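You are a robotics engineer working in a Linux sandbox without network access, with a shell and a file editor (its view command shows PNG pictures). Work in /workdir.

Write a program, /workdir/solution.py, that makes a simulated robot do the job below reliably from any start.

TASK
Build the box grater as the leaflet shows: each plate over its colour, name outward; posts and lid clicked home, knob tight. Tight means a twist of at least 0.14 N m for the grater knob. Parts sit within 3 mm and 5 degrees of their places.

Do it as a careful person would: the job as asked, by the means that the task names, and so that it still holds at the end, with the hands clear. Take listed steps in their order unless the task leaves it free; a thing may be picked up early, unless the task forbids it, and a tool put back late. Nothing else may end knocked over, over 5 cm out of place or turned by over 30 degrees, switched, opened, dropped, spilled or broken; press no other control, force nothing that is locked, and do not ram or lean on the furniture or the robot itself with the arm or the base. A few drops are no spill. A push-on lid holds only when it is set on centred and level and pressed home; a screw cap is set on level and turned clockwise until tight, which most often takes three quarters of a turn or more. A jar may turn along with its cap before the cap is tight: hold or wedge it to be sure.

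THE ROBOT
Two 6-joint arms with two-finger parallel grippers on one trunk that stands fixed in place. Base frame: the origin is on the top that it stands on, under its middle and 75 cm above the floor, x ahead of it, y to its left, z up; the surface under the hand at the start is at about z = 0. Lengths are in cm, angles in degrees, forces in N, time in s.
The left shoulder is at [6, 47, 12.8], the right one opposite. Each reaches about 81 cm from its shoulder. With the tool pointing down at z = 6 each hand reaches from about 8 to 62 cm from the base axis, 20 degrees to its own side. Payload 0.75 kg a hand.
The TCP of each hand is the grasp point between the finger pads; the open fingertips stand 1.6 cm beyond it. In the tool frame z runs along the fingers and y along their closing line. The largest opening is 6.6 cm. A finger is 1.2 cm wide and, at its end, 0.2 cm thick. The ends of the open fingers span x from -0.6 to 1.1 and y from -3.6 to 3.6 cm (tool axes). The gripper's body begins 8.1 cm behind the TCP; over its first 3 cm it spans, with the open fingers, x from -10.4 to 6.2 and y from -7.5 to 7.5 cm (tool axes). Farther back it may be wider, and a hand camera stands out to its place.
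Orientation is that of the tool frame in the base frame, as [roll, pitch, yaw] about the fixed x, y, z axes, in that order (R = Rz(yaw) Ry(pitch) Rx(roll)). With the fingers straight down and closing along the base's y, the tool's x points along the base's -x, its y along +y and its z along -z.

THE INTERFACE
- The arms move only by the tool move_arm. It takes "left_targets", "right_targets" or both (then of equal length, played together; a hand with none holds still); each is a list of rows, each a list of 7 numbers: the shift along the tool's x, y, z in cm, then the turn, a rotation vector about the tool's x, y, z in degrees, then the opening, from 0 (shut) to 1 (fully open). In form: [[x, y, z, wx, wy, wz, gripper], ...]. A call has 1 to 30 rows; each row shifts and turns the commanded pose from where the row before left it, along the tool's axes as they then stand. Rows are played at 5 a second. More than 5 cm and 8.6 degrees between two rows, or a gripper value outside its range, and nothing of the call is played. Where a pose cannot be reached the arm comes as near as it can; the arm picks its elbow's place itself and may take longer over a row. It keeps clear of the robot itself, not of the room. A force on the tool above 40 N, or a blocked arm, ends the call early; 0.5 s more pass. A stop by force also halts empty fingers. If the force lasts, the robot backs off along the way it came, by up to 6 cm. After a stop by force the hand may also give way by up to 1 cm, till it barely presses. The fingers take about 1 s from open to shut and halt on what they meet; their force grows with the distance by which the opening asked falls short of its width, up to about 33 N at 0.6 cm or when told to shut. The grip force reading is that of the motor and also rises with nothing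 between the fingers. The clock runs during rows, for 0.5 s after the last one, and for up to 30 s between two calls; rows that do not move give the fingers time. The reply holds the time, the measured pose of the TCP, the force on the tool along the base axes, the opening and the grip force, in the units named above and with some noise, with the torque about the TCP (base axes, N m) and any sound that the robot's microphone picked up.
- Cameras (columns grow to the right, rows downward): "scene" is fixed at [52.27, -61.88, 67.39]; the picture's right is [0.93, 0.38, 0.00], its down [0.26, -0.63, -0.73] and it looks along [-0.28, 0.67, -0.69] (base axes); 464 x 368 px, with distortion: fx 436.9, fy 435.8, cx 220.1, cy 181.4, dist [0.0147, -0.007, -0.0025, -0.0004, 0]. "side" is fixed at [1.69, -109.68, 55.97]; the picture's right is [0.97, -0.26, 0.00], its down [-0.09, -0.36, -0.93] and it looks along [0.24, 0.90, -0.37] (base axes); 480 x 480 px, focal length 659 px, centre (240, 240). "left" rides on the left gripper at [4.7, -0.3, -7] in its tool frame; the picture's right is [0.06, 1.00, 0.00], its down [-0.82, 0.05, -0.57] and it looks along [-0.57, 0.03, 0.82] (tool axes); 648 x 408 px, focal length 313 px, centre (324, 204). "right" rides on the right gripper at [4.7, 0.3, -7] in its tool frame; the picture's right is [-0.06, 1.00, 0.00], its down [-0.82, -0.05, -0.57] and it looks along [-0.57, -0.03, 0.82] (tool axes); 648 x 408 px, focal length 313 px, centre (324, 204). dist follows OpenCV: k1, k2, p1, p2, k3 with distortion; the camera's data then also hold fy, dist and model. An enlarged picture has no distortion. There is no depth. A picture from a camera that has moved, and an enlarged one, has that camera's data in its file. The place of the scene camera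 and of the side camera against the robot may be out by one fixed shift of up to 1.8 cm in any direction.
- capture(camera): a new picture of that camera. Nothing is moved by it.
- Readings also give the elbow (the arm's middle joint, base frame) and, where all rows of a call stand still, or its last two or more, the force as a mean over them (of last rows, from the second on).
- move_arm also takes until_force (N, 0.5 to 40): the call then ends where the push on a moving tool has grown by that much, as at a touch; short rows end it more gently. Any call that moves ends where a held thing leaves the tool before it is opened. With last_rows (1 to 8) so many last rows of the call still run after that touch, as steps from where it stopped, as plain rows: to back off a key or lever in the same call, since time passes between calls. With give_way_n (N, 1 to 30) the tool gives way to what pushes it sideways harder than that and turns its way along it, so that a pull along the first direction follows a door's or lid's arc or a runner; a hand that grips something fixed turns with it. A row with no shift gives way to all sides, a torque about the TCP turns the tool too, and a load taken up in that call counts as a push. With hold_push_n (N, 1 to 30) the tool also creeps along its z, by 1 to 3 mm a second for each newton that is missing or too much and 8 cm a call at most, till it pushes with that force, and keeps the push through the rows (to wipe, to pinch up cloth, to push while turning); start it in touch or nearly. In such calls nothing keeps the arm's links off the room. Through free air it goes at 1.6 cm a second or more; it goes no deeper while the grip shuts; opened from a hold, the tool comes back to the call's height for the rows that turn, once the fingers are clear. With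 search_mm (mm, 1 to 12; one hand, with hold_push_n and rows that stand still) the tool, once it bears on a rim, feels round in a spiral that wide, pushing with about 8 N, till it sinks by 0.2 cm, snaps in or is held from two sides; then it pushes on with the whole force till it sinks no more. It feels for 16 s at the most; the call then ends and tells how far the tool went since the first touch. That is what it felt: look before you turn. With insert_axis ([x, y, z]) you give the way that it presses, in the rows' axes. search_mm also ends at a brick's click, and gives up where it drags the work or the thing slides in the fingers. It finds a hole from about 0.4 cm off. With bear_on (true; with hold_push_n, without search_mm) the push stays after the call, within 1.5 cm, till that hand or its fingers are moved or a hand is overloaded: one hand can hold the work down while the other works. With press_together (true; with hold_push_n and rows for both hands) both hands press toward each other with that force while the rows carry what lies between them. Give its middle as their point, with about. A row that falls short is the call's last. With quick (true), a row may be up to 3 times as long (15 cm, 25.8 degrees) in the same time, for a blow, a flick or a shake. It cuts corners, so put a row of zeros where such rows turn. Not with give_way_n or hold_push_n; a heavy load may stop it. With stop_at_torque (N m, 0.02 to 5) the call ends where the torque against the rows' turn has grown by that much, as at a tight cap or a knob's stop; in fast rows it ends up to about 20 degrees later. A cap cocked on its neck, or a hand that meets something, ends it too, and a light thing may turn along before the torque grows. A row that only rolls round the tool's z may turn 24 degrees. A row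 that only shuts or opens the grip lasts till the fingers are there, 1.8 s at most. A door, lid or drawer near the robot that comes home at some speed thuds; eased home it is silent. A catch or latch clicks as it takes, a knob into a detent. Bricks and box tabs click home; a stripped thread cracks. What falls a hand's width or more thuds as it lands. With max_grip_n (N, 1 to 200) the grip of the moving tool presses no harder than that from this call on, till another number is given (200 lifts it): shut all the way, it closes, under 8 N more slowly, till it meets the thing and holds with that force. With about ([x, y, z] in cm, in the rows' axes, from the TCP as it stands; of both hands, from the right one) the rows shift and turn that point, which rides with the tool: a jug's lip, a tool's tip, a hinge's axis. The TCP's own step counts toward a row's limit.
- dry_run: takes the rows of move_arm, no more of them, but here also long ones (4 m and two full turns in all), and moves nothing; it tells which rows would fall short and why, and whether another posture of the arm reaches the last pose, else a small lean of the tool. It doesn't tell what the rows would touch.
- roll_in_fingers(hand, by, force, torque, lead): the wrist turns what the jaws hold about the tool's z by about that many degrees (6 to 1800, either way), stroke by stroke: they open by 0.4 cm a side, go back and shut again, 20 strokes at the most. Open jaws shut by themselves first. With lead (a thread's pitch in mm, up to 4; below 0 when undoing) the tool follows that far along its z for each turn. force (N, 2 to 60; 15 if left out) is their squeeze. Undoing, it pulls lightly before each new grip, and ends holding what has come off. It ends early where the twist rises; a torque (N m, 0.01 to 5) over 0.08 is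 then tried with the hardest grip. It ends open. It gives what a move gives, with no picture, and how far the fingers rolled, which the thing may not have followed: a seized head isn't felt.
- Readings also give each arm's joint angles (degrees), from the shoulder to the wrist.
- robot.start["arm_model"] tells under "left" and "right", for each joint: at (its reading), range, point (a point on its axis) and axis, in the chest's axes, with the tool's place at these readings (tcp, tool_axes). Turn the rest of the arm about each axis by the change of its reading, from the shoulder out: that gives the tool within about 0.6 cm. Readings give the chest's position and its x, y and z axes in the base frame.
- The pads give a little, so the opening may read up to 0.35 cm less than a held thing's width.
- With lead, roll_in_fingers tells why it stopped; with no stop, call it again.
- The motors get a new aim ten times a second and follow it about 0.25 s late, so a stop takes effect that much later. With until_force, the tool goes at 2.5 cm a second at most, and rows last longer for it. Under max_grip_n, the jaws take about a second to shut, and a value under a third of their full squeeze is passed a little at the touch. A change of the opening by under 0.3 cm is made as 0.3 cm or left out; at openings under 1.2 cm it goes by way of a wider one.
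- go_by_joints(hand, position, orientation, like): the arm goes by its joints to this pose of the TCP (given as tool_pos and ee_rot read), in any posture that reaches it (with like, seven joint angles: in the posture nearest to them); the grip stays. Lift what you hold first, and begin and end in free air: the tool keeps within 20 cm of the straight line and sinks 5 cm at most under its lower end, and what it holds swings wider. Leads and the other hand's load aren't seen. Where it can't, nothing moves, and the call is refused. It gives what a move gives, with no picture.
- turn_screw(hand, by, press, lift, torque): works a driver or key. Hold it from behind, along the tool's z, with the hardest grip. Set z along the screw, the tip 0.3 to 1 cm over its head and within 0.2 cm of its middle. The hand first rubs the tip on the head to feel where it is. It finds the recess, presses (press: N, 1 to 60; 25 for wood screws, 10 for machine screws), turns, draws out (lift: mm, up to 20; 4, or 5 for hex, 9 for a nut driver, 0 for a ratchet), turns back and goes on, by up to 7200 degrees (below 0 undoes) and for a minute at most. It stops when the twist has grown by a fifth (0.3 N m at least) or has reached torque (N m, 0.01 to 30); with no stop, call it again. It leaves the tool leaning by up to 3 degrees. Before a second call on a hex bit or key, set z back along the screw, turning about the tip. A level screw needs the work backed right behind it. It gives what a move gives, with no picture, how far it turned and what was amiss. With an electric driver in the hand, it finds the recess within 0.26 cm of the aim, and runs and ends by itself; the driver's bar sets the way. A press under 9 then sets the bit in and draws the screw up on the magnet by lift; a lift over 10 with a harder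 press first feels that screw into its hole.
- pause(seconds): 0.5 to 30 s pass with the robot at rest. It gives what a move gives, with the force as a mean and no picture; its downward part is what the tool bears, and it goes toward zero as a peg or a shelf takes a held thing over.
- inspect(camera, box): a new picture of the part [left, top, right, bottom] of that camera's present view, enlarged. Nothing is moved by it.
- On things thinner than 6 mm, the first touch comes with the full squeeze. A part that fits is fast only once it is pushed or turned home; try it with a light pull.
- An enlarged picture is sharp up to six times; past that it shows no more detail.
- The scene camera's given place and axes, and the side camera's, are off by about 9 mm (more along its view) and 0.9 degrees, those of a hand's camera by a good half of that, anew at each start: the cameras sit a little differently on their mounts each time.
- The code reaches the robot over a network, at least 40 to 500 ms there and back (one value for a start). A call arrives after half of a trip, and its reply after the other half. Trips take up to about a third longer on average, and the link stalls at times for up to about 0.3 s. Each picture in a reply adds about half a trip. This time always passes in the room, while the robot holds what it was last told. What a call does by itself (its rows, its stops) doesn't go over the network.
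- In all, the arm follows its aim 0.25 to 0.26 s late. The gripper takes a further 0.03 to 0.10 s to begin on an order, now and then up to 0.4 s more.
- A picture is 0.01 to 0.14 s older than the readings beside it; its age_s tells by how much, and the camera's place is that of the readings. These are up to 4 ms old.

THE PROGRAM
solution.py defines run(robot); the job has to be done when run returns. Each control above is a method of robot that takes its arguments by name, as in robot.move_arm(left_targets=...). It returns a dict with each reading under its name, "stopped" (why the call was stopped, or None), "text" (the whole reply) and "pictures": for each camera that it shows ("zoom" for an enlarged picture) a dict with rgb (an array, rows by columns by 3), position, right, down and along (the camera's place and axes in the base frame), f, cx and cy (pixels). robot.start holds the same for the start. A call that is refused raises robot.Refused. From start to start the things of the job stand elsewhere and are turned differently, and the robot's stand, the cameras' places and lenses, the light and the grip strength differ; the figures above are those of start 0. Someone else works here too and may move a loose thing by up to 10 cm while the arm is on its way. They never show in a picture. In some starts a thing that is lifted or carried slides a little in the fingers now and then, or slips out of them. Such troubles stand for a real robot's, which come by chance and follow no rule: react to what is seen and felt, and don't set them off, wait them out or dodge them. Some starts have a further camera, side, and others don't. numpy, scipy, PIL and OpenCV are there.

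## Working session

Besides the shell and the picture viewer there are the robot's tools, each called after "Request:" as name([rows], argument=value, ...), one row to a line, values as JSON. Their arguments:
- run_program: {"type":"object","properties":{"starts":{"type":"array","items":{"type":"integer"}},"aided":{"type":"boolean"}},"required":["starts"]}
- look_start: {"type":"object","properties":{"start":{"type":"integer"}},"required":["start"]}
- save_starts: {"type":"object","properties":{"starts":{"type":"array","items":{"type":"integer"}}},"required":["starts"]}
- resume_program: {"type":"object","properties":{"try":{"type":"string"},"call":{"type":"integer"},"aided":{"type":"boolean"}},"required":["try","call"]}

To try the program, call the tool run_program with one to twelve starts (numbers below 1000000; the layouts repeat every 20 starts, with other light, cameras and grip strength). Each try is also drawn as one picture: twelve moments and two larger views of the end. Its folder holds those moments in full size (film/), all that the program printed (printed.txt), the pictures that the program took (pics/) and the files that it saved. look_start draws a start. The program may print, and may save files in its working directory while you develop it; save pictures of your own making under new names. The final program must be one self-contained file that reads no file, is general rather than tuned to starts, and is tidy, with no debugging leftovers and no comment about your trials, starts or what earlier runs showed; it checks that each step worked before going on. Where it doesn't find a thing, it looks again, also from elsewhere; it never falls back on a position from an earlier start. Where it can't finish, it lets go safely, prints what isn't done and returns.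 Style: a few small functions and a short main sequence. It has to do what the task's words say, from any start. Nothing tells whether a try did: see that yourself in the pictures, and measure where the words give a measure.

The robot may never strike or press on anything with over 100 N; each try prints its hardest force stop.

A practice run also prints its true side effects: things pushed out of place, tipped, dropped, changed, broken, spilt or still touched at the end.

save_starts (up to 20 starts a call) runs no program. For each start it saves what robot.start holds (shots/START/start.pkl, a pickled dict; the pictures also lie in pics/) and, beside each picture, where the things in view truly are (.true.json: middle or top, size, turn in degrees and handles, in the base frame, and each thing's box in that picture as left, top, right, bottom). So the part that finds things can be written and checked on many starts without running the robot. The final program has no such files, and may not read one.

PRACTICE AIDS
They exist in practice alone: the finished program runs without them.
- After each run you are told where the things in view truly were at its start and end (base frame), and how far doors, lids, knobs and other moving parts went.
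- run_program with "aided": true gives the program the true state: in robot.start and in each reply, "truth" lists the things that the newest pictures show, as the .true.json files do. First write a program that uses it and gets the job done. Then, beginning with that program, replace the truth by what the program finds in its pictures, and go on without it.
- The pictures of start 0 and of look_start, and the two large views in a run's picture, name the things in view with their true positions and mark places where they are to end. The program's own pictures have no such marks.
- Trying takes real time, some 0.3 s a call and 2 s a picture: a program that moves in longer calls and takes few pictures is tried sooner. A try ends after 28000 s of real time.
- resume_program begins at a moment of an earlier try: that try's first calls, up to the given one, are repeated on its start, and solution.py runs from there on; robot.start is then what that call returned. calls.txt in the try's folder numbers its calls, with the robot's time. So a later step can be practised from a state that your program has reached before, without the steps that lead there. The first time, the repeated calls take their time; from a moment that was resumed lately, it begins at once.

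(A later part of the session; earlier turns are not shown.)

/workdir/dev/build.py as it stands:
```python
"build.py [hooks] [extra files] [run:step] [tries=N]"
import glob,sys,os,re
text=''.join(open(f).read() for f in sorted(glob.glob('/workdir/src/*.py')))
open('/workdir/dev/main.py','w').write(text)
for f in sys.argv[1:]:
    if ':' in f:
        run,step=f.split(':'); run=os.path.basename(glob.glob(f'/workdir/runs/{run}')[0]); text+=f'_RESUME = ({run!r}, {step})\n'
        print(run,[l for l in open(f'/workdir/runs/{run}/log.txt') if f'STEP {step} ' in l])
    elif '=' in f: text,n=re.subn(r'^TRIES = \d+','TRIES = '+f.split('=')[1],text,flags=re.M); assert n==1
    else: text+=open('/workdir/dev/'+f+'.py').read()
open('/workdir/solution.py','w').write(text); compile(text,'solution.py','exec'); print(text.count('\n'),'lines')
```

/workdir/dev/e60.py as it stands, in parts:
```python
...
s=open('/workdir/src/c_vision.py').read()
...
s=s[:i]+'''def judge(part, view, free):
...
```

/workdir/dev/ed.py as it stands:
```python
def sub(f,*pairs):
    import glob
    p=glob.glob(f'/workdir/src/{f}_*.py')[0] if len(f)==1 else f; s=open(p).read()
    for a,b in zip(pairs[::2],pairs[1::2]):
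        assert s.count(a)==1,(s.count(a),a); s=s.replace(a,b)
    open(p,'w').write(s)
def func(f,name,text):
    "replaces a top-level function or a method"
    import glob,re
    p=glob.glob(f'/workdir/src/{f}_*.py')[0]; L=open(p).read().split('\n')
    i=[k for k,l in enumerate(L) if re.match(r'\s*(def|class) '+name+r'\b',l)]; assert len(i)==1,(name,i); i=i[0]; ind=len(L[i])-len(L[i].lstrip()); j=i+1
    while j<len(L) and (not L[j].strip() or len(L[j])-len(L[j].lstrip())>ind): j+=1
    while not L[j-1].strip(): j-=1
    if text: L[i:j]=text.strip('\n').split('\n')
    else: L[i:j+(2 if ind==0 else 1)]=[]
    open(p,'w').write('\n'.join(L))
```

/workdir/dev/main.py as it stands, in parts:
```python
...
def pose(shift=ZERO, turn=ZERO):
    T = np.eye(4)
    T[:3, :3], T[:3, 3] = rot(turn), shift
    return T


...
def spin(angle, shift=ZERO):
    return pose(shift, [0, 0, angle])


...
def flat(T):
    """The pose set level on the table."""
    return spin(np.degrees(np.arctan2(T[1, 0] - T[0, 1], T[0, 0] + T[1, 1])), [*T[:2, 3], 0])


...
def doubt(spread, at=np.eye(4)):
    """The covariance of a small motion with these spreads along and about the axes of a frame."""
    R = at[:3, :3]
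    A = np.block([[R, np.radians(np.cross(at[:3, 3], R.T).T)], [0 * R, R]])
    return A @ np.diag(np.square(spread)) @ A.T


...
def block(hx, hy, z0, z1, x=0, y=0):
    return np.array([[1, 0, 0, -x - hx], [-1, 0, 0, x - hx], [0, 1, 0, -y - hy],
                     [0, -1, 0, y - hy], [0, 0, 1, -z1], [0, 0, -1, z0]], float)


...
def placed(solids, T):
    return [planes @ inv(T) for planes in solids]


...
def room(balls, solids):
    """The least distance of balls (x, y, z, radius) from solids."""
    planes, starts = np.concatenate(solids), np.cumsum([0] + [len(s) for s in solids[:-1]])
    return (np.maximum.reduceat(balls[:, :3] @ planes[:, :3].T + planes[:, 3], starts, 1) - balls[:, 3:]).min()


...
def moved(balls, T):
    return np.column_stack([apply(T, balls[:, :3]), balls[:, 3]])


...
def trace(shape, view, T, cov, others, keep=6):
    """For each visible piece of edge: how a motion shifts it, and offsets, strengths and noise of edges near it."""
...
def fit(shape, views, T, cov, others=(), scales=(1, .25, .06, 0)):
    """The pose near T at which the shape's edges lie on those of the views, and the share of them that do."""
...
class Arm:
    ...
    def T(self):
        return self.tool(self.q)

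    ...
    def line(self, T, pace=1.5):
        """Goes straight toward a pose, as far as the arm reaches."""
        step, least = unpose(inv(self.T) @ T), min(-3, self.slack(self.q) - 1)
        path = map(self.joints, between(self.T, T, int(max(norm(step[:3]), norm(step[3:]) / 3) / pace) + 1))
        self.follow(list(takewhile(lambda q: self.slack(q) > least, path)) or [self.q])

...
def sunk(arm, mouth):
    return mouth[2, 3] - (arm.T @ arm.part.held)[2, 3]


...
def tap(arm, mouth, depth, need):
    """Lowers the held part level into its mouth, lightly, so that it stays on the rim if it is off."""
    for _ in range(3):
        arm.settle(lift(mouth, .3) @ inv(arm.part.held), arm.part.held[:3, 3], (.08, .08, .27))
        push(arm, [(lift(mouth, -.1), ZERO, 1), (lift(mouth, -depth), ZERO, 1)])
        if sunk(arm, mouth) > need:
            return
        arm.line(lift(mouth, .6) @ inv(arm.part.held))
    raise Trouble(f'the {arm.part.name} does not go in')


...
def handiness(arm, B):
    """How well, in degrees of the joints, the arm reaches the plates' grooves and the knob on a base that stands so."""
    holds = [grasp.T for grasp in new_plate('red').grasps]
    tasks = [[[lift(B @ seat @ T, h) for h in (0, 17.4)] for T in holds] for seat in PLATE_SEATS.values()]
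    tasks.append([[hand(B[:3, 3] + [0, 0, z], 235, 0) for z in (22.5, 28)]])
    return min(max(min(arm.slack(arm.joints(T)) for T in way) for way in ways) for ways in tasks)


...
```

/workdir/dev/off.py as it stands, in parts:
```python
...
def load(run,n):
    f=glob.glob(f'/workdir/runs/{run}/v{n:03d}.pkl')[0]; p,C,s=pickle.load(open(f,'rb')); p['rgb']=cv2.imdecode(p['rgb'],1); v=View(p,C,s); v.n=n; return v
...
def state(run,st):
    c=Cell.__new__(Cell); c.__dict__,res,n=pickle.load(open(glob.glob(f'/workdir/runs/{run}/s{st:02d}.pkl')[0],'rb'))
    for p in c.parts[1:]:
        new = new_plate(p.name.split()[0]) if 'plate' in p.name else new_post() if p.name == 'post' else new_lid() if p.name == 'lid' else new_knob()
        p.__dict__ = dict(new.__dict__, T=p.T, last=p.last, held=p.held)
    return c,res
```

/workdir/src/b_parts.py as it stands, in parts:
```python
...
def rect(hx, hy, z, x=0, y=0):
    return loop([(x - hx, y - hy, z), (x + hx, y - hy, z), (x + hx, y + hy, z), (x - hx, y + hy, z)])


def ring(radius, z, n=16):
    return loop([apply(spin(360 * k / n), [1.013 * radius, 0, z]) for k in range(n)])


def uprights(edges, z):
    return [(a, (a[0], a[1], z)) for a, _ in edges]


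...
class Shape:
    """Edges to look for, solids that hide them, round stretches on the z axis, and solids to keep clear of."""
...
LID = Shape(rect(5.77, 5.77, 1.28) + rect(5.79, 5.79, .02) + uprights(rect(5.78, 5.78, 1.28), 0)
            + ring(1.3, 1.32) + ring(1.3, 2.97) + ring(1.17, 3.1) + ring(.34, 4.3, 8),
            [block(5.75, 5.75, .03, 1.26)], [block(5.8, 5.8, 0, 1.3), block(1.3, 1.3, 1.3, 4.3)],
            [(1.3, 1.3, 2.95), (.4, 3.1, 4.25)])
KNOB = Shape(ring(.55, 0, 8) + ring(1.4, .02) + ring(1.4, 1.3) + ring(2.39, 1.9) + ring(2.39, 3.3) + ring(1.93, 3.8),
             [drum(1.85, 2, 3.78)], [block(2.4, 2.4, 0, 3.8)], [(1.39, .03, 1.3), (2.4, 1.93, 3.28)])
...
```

```bash
cd /workdir/dev && cat > t32.py <<'EOF'
from off import *
from multiprocessing import Pool
cases=[]
for f in sorted(glob.glob('/workdir/runs/063_start*/h*.pkl')):
    vs,AT,held,spread,screens,name=pickle.load(open(f,'rb'))
    if name not in ('knob','lid'): continue
    run=f.split('/')[3]; views=[]
    for n,C in vs:
        v=load(run,n); v.C=C; views.append(v)
    if name=='lid':
        for v in views:
            F=fit(LID,[v],AT@held,doubt([.4,.4,.4,2,2,2],pose([0,0,3])),screens)
            if F.share>.8: cases.append([[v],F.T,screens])
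    elif len(views)==2:
        c,_=state(run,13); K=placed(KNOB.solids,AT@held)
        for v in views:
            best=max((fit(LID,[v],pose([*(AT@held)[:2,3],0])@flat(c.grater.T@pose())@pose([0,0,0])@pose(-flat(c.grater.T)[:3,:3].T@flat(c.grater.T)[:3,3])@pose([0,0,16.65]),doubt([.4,.4,.2,.5,.5,2]),K) for _ in (0,)),key=lambda F:F.share)
            if best.share>.8: cases.append([[v],best.T,K])
def mk(p):
    w1,w0,zt,rb,zb,rc,zc,rs,zs,rs2,z0=p
    return Shape(rect(w1, w1, zt) + rect(w0, w0, z0) + uprights(rect(5.78, 5.78, zt), 0)
            + ring(rb, 1.32) + ring(rb, zb) + ring(rc, zc) + ring(rs, zs, 8),
            [block(w1-.02, w1-.02, z0+.01, zt-.02)], [block(5.8, 5.8, 0, 1.3), block(1.3, 1.3, 1.3, 4.3)],
            [(rb, 1.3, zb-.02), (rs2, zc, zs-.05)])
def one(a):
    k,p=a; views,T,screens=cases[k]; s=mk(p)
    F=fit(s,views,T,doubt([.2,.2,.2,1,1,1],pose([0,0,2])),screens,scales=(.3,.06,0))
    J,peak,st,noise=map(np.concatenate,zip(*[trace(s,v,F.T,np.zeros((6,6)),screens) for v in views]))
    return (st*np.exp(-.5*(peak/noise[:,None])**2)).max(1).mean(),F.share
if __name__=='__main__':
    cv2.setNumThreads(1); P=Pool(2); print(len(cases))
    def sc(p): return np.mean(P.map(one,[(k,p) for k in range(len(cases))]),0)
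    p=np.array([5.77,5.79,1.28,1.3,2.97,1.17,3.1,.34,4.3,.4,.02]); best=sc(p); print(best)
    for step in (.05,.03):
        for i in range(11):
            for d in (step,-step):
                moved_=False
                while True:
                    q=p.copy(); q[i]+=d; s=sc(q)
                    if s[0]>best[0]: p,best,moved_=q,s,True
                    else: break
                if moved_: break
        print(step,p.round(3).tolist(),best.round(3).tolist(),flush=True)
EOF
OMP_NUM_THREADS=1 OPENBLAS_NUM_THREADS=1 timeout 560 python3 t32.py
```

```text
68
[0.6  0.93]
0.05 [5.62, 5.79, 1.28, 1.3, 3.02, 1.17, 3.1, 0.29, 4.3, 0.4, 0.07] [0.626, 0.918]
0.03 [5.62, 5.79, 1.31, 1.3, 3.02, 1.2, 3.1, 0.32, 4.3, 0.4, 0.07] [0.642, 0.92]
```

```bash
cd /workdir && awk '/STEP 12/,/STEP 13/' runs/063_start192/log.txt | cut -c1-150 | head -32; echo; awk '/STEP 6/,/STEP 7/' runs/063_start164/log.txt | cut -c1-150 | head -26
```

```text
[279 577s] STEP 12 install lid
[280 581s]  take lid left z [-0.11 -0.57 -0.82] x [ 0.16  0.8  -0.58]
[283 586s]   fit confirm lid [66] [-0.    0.15  0.26 -0.19 -0.62  0.12] 0.91 64 at [32.89 11.41  0.74]
[293 601s]   gap 2.45 grip 23.1
[296 608s]   fit measure lid [67] [ 0.08  0.   -0.09  0.06  1.12  0.01] 0.91 56 at [32.5  -7.8  19.36]
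[296 608s]   fit measure lid [67] [-0.07  0.03 -0.09  0.62  3.14  0.04] 0.95 55 at [32.47 -7.95 19.35]
[296 608s]   fit measure lid [67] [  0.8    0.03   0.04   0.49 -11.74   0.18] 0.95 55 at [32.47 -7.97 19.35]
[296 608s]   fit measure lid [67] [-0.81  0.01 -0.03  0.19 15.96 -0.7 ] 0.89 55 at [32.49 -7.79 19.36]
[296 608s]   fit measure lid [67] [  1.43  -0.02   0.3   -0.27 -21.12  -0.51] 0.79 57 at [32.51 -8.19 19.37]
[296 608s]   fit measure lid [67] [-0.4  -0.    1.25 -0.38  3.27 -0.44] 0.81 31 at [32.52 -7.22 20.86]
[296 608s]   held [ 0.17  0.   -0.01  0.04 -1.12 -0.03]
[299 614s]   fit watch grater [68] [-0.06  0.04  0.17 -0.21  0.14  0.09] 0.93 57 at [32.64 -7.78  0.17]
[301 619s]   fit watch grater [69] [ 0.03  0.04 -0.05 -0.19  0.05 -0.08] 0.93 137 at [32.72 -7.78 -0.05]
[301 619s]   fit align lid [68, 69] [-0.21 -0.05 -0.31 -1.88 -0.15  1.02] 0.72 142 at [32.8  -8.02 17.55]
[301 619s]   fit align lid [68, 69] [-0.02  0.07 -0.43 -0.74 -0.25  4.46] 0.85 140 at [32.68 -7.83 17.42]
[301 619s]   fit align lid [68, 69] [  0.99   0.05  -0.17  -1.13 -16.56   3.87] 0.81 141 at [32.7  -7.8  17.48]
[301 619s]   fit align lid [68, 69] [-1.02  0.07 -0.38 -0.09 14.65  4.48] 0.84 139 at [32.68 -7.83 17.42]
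[301 619s]   fit align lid [68, 69] [  1.09  -0.04  -0.53  -2.47 -10.18  -1.29] 0.56 127 at [32.77 -8.89 17.16]
[301 619s]   fit align lid [68, 69] [ 0.13 -0.04 -1.22 -0.94  3.17  0.7 ] 0.53 94 at [32.8  -5.41 17.49]
[301 619s]   held [ 0.21 -0.09  0.38 -3.11  0.25 -3.28]
[302 623s] TROUBLE install lid Trouble('the lid is not over its place')
[304 625s]   fit measure lid [70] [-0.08 -0.11  0.42  0.11  1.22  0.22] 0.92 59 at [32.73 -7.82 19.47]
[304 625s]   fit measure lid [70] [-0.1  -0.1   0.42  0.18  1.52  0.68] 0.92 59 at [32.73 -7.84 19.47]
[304 625s]   fit measure lid [70] [  0.78  -0.18   0.57  -1.15 -13.31   0.54] 0.92 59 at [32.73 -7.85 19.47]
[304 625s]   fit measure lid [70] [-0.99 -0.03  0.49  1.47 16.33  0.75] 0.92 59 at [32.73 -7.84 19.47]
[304 625s]   fit measure lid [70] [ 0.91 -0.16  0.84 -1.21 -8.89 -0.13] 0.67 57 at [32.7  -8.51 19.69]
[304 625s]   fit measure lid [70] [-0.84  0.    1.54  0.71  7.69  0.17] 0.67 46 at [32.68 -7.37 20.62]
[304 625s]   held [-0.23  0.11 -0.36 -0.11 -1.22 -0.18]
[307 631s]   fit watch grater [71] [ 0.   -0.01  0.16 -0.21  0.12  0.01] 0.91 56 at [32.64 -7.8   0.16]
[309 636s]   fit watch grater [72] [ 0.08  0.04  0.09 -0.13 -0.09 -0.14] 0.93 149 at [32.72 -7.75  0.09]
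[309 636s]   fit align lid [71, 72] [-0.05  0.07 -0.31  0.38 -0.96  0.03] 0.8 134 at [32.48 -7.93 17.61]
[309 636s]   fit align lid [71, 72] [-0.05  0.07 -0.31  0.37 -0.95  0.03] 0.81 134 at [32.48 -7.93 17.61]

[130 291s] STEP 6 install post
[130 291s]  take post left z [ 0.   -0.64 -0.77] x [-0.    0.77 -0.64]
[133 297s]   fit confirm post [39] [-0.07  0.   -0.03 -0.28 -0.   -0.15] 1.0 31 at [42.55 11.96  0.77]
[137 303s]   gap 1.72 grip 26.2
[140 310s]   fit measure post [40] [ 0.03 -0.1  -0.   -0.14 -0.04 -0.01] 1.0 24 at [26.41 -3.2   5.95]
[140 310s]   held [-0.06  0.03  0.05 -0.03 -0.14  0.03]
[143 317s]   fit watch grater [41] [ 0.03  0.09 -0.06 -0.01 -0.21  0.13] 0.99 87 at [31.71 -6.04 -0.06]
[145 321s]   fit watch grater [42] [ 0.12  0.02  0.04 -0.05 -0.18 -0.06] 1.0 61 at [31.81 -6.08  0.04]
[145 321s]   fit align post [41, 42] [ 0.14  0.21  0.06 -0.01  0.    0.33] 0.92 165 at [26.42 -2.83  4.13]
[145 321s]   fit align post [41, 42] [ 0.13  0.21  0.06 -0.01  0.01  0.43] 0.92 165 at [26.42 -2.83  4.13]
[145 321s]   fit align post [41, 42] [ 0.13  2.41  0.39 14.98 -0.02  0.47] 0.92 165 at [26.42 -2.83  4.13]
[145 321s]   fit align post [41, 42] [  0.14  -1.99   0.3  -15.01   0.03   0.4 ] 0.92 165 at [26.42 -2.83  4.13]
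[145 321s]   fit align post [41, 42] [ 0.2   3.96  1.04 17.63 -1.89 -0.78] 0.83 134 at [26.63 -3.33  4.16]
[145 321s]   fit align post [41, 42] [ -0.48  -1.75   0.01 -20.58   2.75   3.4 ] 0.75 161 at [25.12 -0.55  4.32]
[145 321s]   held [ 0.13  0.14 -0.18 -0.21 -0.01 -0.25]
[149 335s]   guide -3.0 [-0.09  0.   -0.23]
[150 336s]   guide -10.0 [ 0.02 -0.2   0.2 ]
[151 338s]    ! ['heard: snap']
[151 338s]   guide -16.0 [-0.04  0.03  0.11]
[155 343s]   fit confirm post [43] [ 0.03 -0.07 -0.03 -0.07 -0.5   2.07] 1.0 40 at [26.15 -2.99  1.38]
[155 343s] STEP 7 install post
```

```bash
cd /workdir && awk '/STEP 5/,/STEP 6/' runs/063_start164/log.txt | cut -c1-150 | head -32; awk '/STEP 12/,/STEP 13/' runs/063_start178/log.txt | cut -c1-190 | head -12
```

```text
[95 215s] STEP 5 install post
[95 215s]  take post left z [ 0.   -0.64 -0.77] x [-0.    0.77 -0.64]
[98 222s]   fit confirm post [31] [-0.03 -0.02 -0.05 -0.59 -0.04 -0.08] 1.0 31 at [42.57 16.94  0.75]
[103 230s]   gap 1.76 grip 26.2
[106 238s]   fit measure post [32] [-0.1  -0.16  0.   -0.34  0.4   0.01] 1.0 24 at [37.03 -9.41  5.73]
[106 238s]   held [-0.09 -0.04  0.07  0.3  -0.34 -0.26]
[109 245s]   fit watch grater [33] [ 0.13 -0.09 -0.09  0.2  -0.35  0.25] 0.95 104 at [31.69 -6.12 -0.09]
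[111 250s]   fit watch grater [34] [ 0.1  -0.17 -0.07 -0.12  0.03  0.14] 0.96 74 at [31.69 -6.2  -0.07]
[111 250s]   fit align post [33, 34] [0.13 0.   0.26 0.28 0.1  0.25] 0.91 168 at [37.15 -8.9   3.92]
[111 250s]   fit align post [33, 34] [0.13 0.01 0.26 0.32 0.12 0.23] 0.91 168 at [37.15 -8.9   3.92]
[111 250s]   fit align post [33, 34] [-0.04  2.13  0.5  15.19 -0.59  7.5 ] 0.96 170 at [36.99 -8.96  3.93]
[111 250s]   fit align post [33, 34] [  0.13  -2.11   0.58 -14.66   0.11   0.19] 0.91 168 at [37.14 -8.9   3.93]
[111 250s]   fit align post [33, 34] [ 0.21  3.73  0.92 19.58 -2.37  0.98] 0.73 142 at [37.38 -9.39  3.82]
[111 250s]   fit align post [33, 34] [ -0.04  -3.03   0.95 -21.04   1.54   0.45] 0.67 166 at [36.67 -7.83  4.04]
[111 250s]   held [-0.19  0.   -0.19 -4.44  0.26 -5.91]
[112 255s] TROUBLE install post Trouble('the post is not over its place')
[114 257s]   fit measure post [35] [ 0.15  0.14 -0.    0.72 -0.43  0.13] 1.0 41 at [37.25 -8.76  5.73]
[114 257s]   held [ 0.04  0.08 -0.03 -0.34  0.77  0.12]
[117 263s]   fit watch grater [36] [ 0.   -0.02 -0.09  0.1  -0.26  0.07] 0.96 98 at [31.7  -6.14 -0.09]
[119 269s]   fit watch grater [37] [-0.01 -0.06 -0.07 -0.16 -0.   -0.02] 0.9 72 at [31.7  -6.18 -0.07]
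[119 269s]   fit align post [36, 37] [-0.02 -0.07 -0.1  -0.36 -0.06 -2.08] 0.88 171 at [37.44 -9.18  4.02]
[119 269s]   fit align post [36, 37] [ 0.03 -0.06 -0.1  -0.38 -0.06 -5.97] 0.96 169 at [37.49 -9.15  4.01]
[119 269s]   fit align post [36, 37] [ 0.31  2.08  0.13 14.58 -1.23 -5.79] 0.96 169 at [37.49 -9.15  4.01]
[119 269s]   fit align post [36, 37] [ -0.25  -2.19   0.24 -15.32   1.09  -6.08] 0.96 169 at [37.48 -9.15  4.01]
[119 269s]   fit align post [36, 37] [ 0.51  3.46  0.54 16.29 -1.33 -1.02] 0.66 119 at [37.63 -9.88  4.01]
[119 269s]   fit align post [36, 37] [ -0.62  -2.1    0.93 -17.46   1.61   0.55] 0.54 167 at [36.83 -7.39  4.87]
[119 269s]   held [ 0.07  0.04  0.08  3.83 -0.4   4.63]
[124 283s]   guide -3.0 [-0.19  0.06 -0.  ]
[125 284s]   guide -10.0 [-0.07 -0.1   0.32]
[126 286s]    ! ['heard: snap']
[126 286s]   guide -16.0 [-0.02 -0.07  0.2 ]
[130 291s]   fit confirm post [38] [-0.04 -0.2  -0.1  -0.76 -0.06 -4.25] 1.0 51 at [37.27 -9.51  1.39]
[258 578s] STEP 12 install lid
[259 583s]  take lid left z [-0.57 -0.29 -0.77] x [ 0.71  0.3  -0.64]
[262 590s]   fit confirm lid [64] [-0.16 -0.2   0.09 -0.59 -0.76  0.22] 0.91 68 at [20.12  6.91  0.71]
[265 596s]   gap 2.44 grip 33.0
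[267 600s]    ! ['stopped in row 6 (left hand): the held thing left the tool; the commanded pose is now the measured one']
[267 600s] TROUBLE install lid Trouble('stopped in row 6 (left hand): the held thing left the tool; the commanded pose is now the measured one')
[274 616s]   fallen lid [65, 66] [24.5  5.4  0.7] -> [21.48  5.14  1.31] z [-0.01 -0.01  1.  ] 33.5 15.3
[278 639s]   fallen lid [67, 68] [21.48  5.14  1.31] -> [21.45  5.18  1.54] z [-0.   -0.01  1.  ] 42.0 8.0
[278 639s]  take lid left z [-0.69 -0.14 -0.71] x [ 0.69  0.16 -0.7 ]
[281 655s]   fit confirm lid [69] [ 0.02 -0.27 -0.01  0.22 -0.95  0.14] 0.89 64 at [21.19  5.1   0.83]
[285 663s]   gap 2.44 grip 32.8
[288 672s]   fit measure lid [70] [ 0.08  0.03  0.04  0.91 -0.16  0.07] 0.93 59 at [ 30.86 -11.93  20.33]
```

```bash
cd /workdir/dev && cat > e66.py <<'EOF'
from ed import *
sub('f', """        if sunk(arm, mouth) > need:
            return
        arm.line(""", """        if sunk(arm, mouth) > need:
            return
        need = max(need, sunk(arm, mouth) + .12)
        arm.line(""")
EOF
python3 e66.py; python3 build.py hooks; cat > t33.py <<'EOF'
from off import *
for f in sorted(glob.glob('/workdir/runs/0[56]*_start*/s03.pkl')):
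    run=f.split('/')[3]
    if int(run[:3])<56 or int(run.split('start')[1])%20 not in (2,4,6,12,13,17,19): continue
    try: cell,_=state(run,3)
    except Exception as e: continue
    base,arm=cell.grater,cell.right
    places = [(pose([x, y, 0]) @ base.T @ spin(a), np.hypot(x, y) + a / 8,(x,y,a))
              for x, y, a in product(range(-3, 4), np.arange(0, -3.1, -.5), range(0, 29, 7)) if np.hypot(x, y) < 4]
    h0=handiness(arm,base.T)
    if h0>4: print(run,'stay',round(h0,1)); continue
    L=[(min(8,handiness(arm,p[0]))-.3*p[1],handiness(arm,p[0]),p[2]) for p in places if not p[1] or room(moved(base.balls, p[0]), cell.boards) > -.6]
    b=max(L); b21=max(l for l in L if l[2][2]<22)
    print(run,round(h0,1),np.round(b[1],1),np.array(b[2]),'|',np.round(b21[1],1),np.array(b21[2]))
EOF
python3 t33.py
```

```text
1609 lines
056_start64 -1.9 8.7 [ 0.  0. 14.] | 8.7 [ 0.  0. 14.]
056_start66 -99 8.1 [-2.  -1.5  0. ] | 8.1 [-2.  -1.5  0. ]
056_start72 -99 9.2 [-1. -1.  0.] | 9.2 [-1. -1.  0.]
056_start73 -99 2.7 [ 1. -3. 21.] | 2.7 [ 1. -3. 21.]
057_start13 -99 4.1 [ 2. -3. 21.] | 4.1 [ 2. -3. 21.]
057_start17 -99 3.3 [ 2.  -2.5  7. ] | 3.3 [ 2.  -2.5  7. ]
057_start19 -99 3.2 [-3.  -2.5  7. ] | 3.2 [-3.  -2.5  7. ]
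057_start2 2.3 8.1 [ 1. -1.  0.] | 8.1 [ 1. -1.  0.]
057_start4 -3.1 8.5 [ 0.  0. 14.] | 8.5 [ 0.  0. 14.]
057_start6 -99 8.2 [-2.  -1.5  0. ] | 8.2 [-2.  -1.5  0. ]
059_start77 -99 3.4 [ 1.  -1.5 21. ] | 3.4 [ 1.  -1.5 21. ]
059_start79 -99 3.4 [-3.  -2.5  7. ] | 3.4 [-3.  -2.5  7. ]
059_start82 1.7 9.0 [ 1.  -1.5  0. ] | 9.0 [ 1.  -1.5  0. ]
059_start84 0.3 9.6 [ 0.  0. 14.] | 9.6 [ 0.  0. 14.]
059_start86 -99 8.0 [-1. -2.  0.] | 8.0 [-1. -2.  0.]
061_start102 1.8 8.0 [ 0.  0. 14.] | 8.0 [ 0.  0. 14.]
061_start104 -3.3 8.6 [ 0.  0. 14.] | 8.6 [ 0.  0. 14.]
061_start117 -99 3.9 [ 2.  -2.5  7. ] | 3.9 [ 2.  -2.5  7. ]
061_start119 -99 3.3 [-3.  -2.5  7. ] | 3.3 [-3.  -2.5  7. ]
062_start122 2.1 8.9 [ 1. -1.  0.] | 8.9 [ 1. -1.  0.]
062_start124 -6.7 8.5 [ 0.  0. 14.] | 8.5 [ 0.  0. 14.]
062_start126 -99 8.5 [-1.  -2.5  0. ] | 8.5 [-1.  -2.5  0. ]
062_start139 -99 2.2 [-3.  -1.5 14. ] | 2.2 [-3.  -1.5 14. ]
063_start153 -99 2.1 [ 1. -3. 21.] | 2.1 [ 1. -3. 21.]
063_start157 -99 2.6 [ 1.  -1.5 21. ] | 2.6 [ 1.  -1.5 21. ]
063_start159 -99 3.4 [-3.  -2.5  7. ] | 3.4 [-3.  -2.5  7. ]
063_start162 2.2 9.6 [ 1.  -1.5  0. ] | 9.6 [ 1.  -1.5  0. ]
063_start164 -1.4 8.8 [ 0.  0. 14.] | 8.8 [ 0.  0. 14.]
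063_start192 -99 9.7 [-1. -1.  0.] | 9.7 [-1. -1.  0.]
063_start206 -99 8.3 [-2.  -1.5  0. ] | 8.3 [-2.  -1.5  0. ]
```

```bash
cd /workdir && sed -i 's/range(0, 29, 7)/range(0, 22, 7)/' src/f_job.py && python3 dev/build.py hooks
```

```text
1609 lines
```

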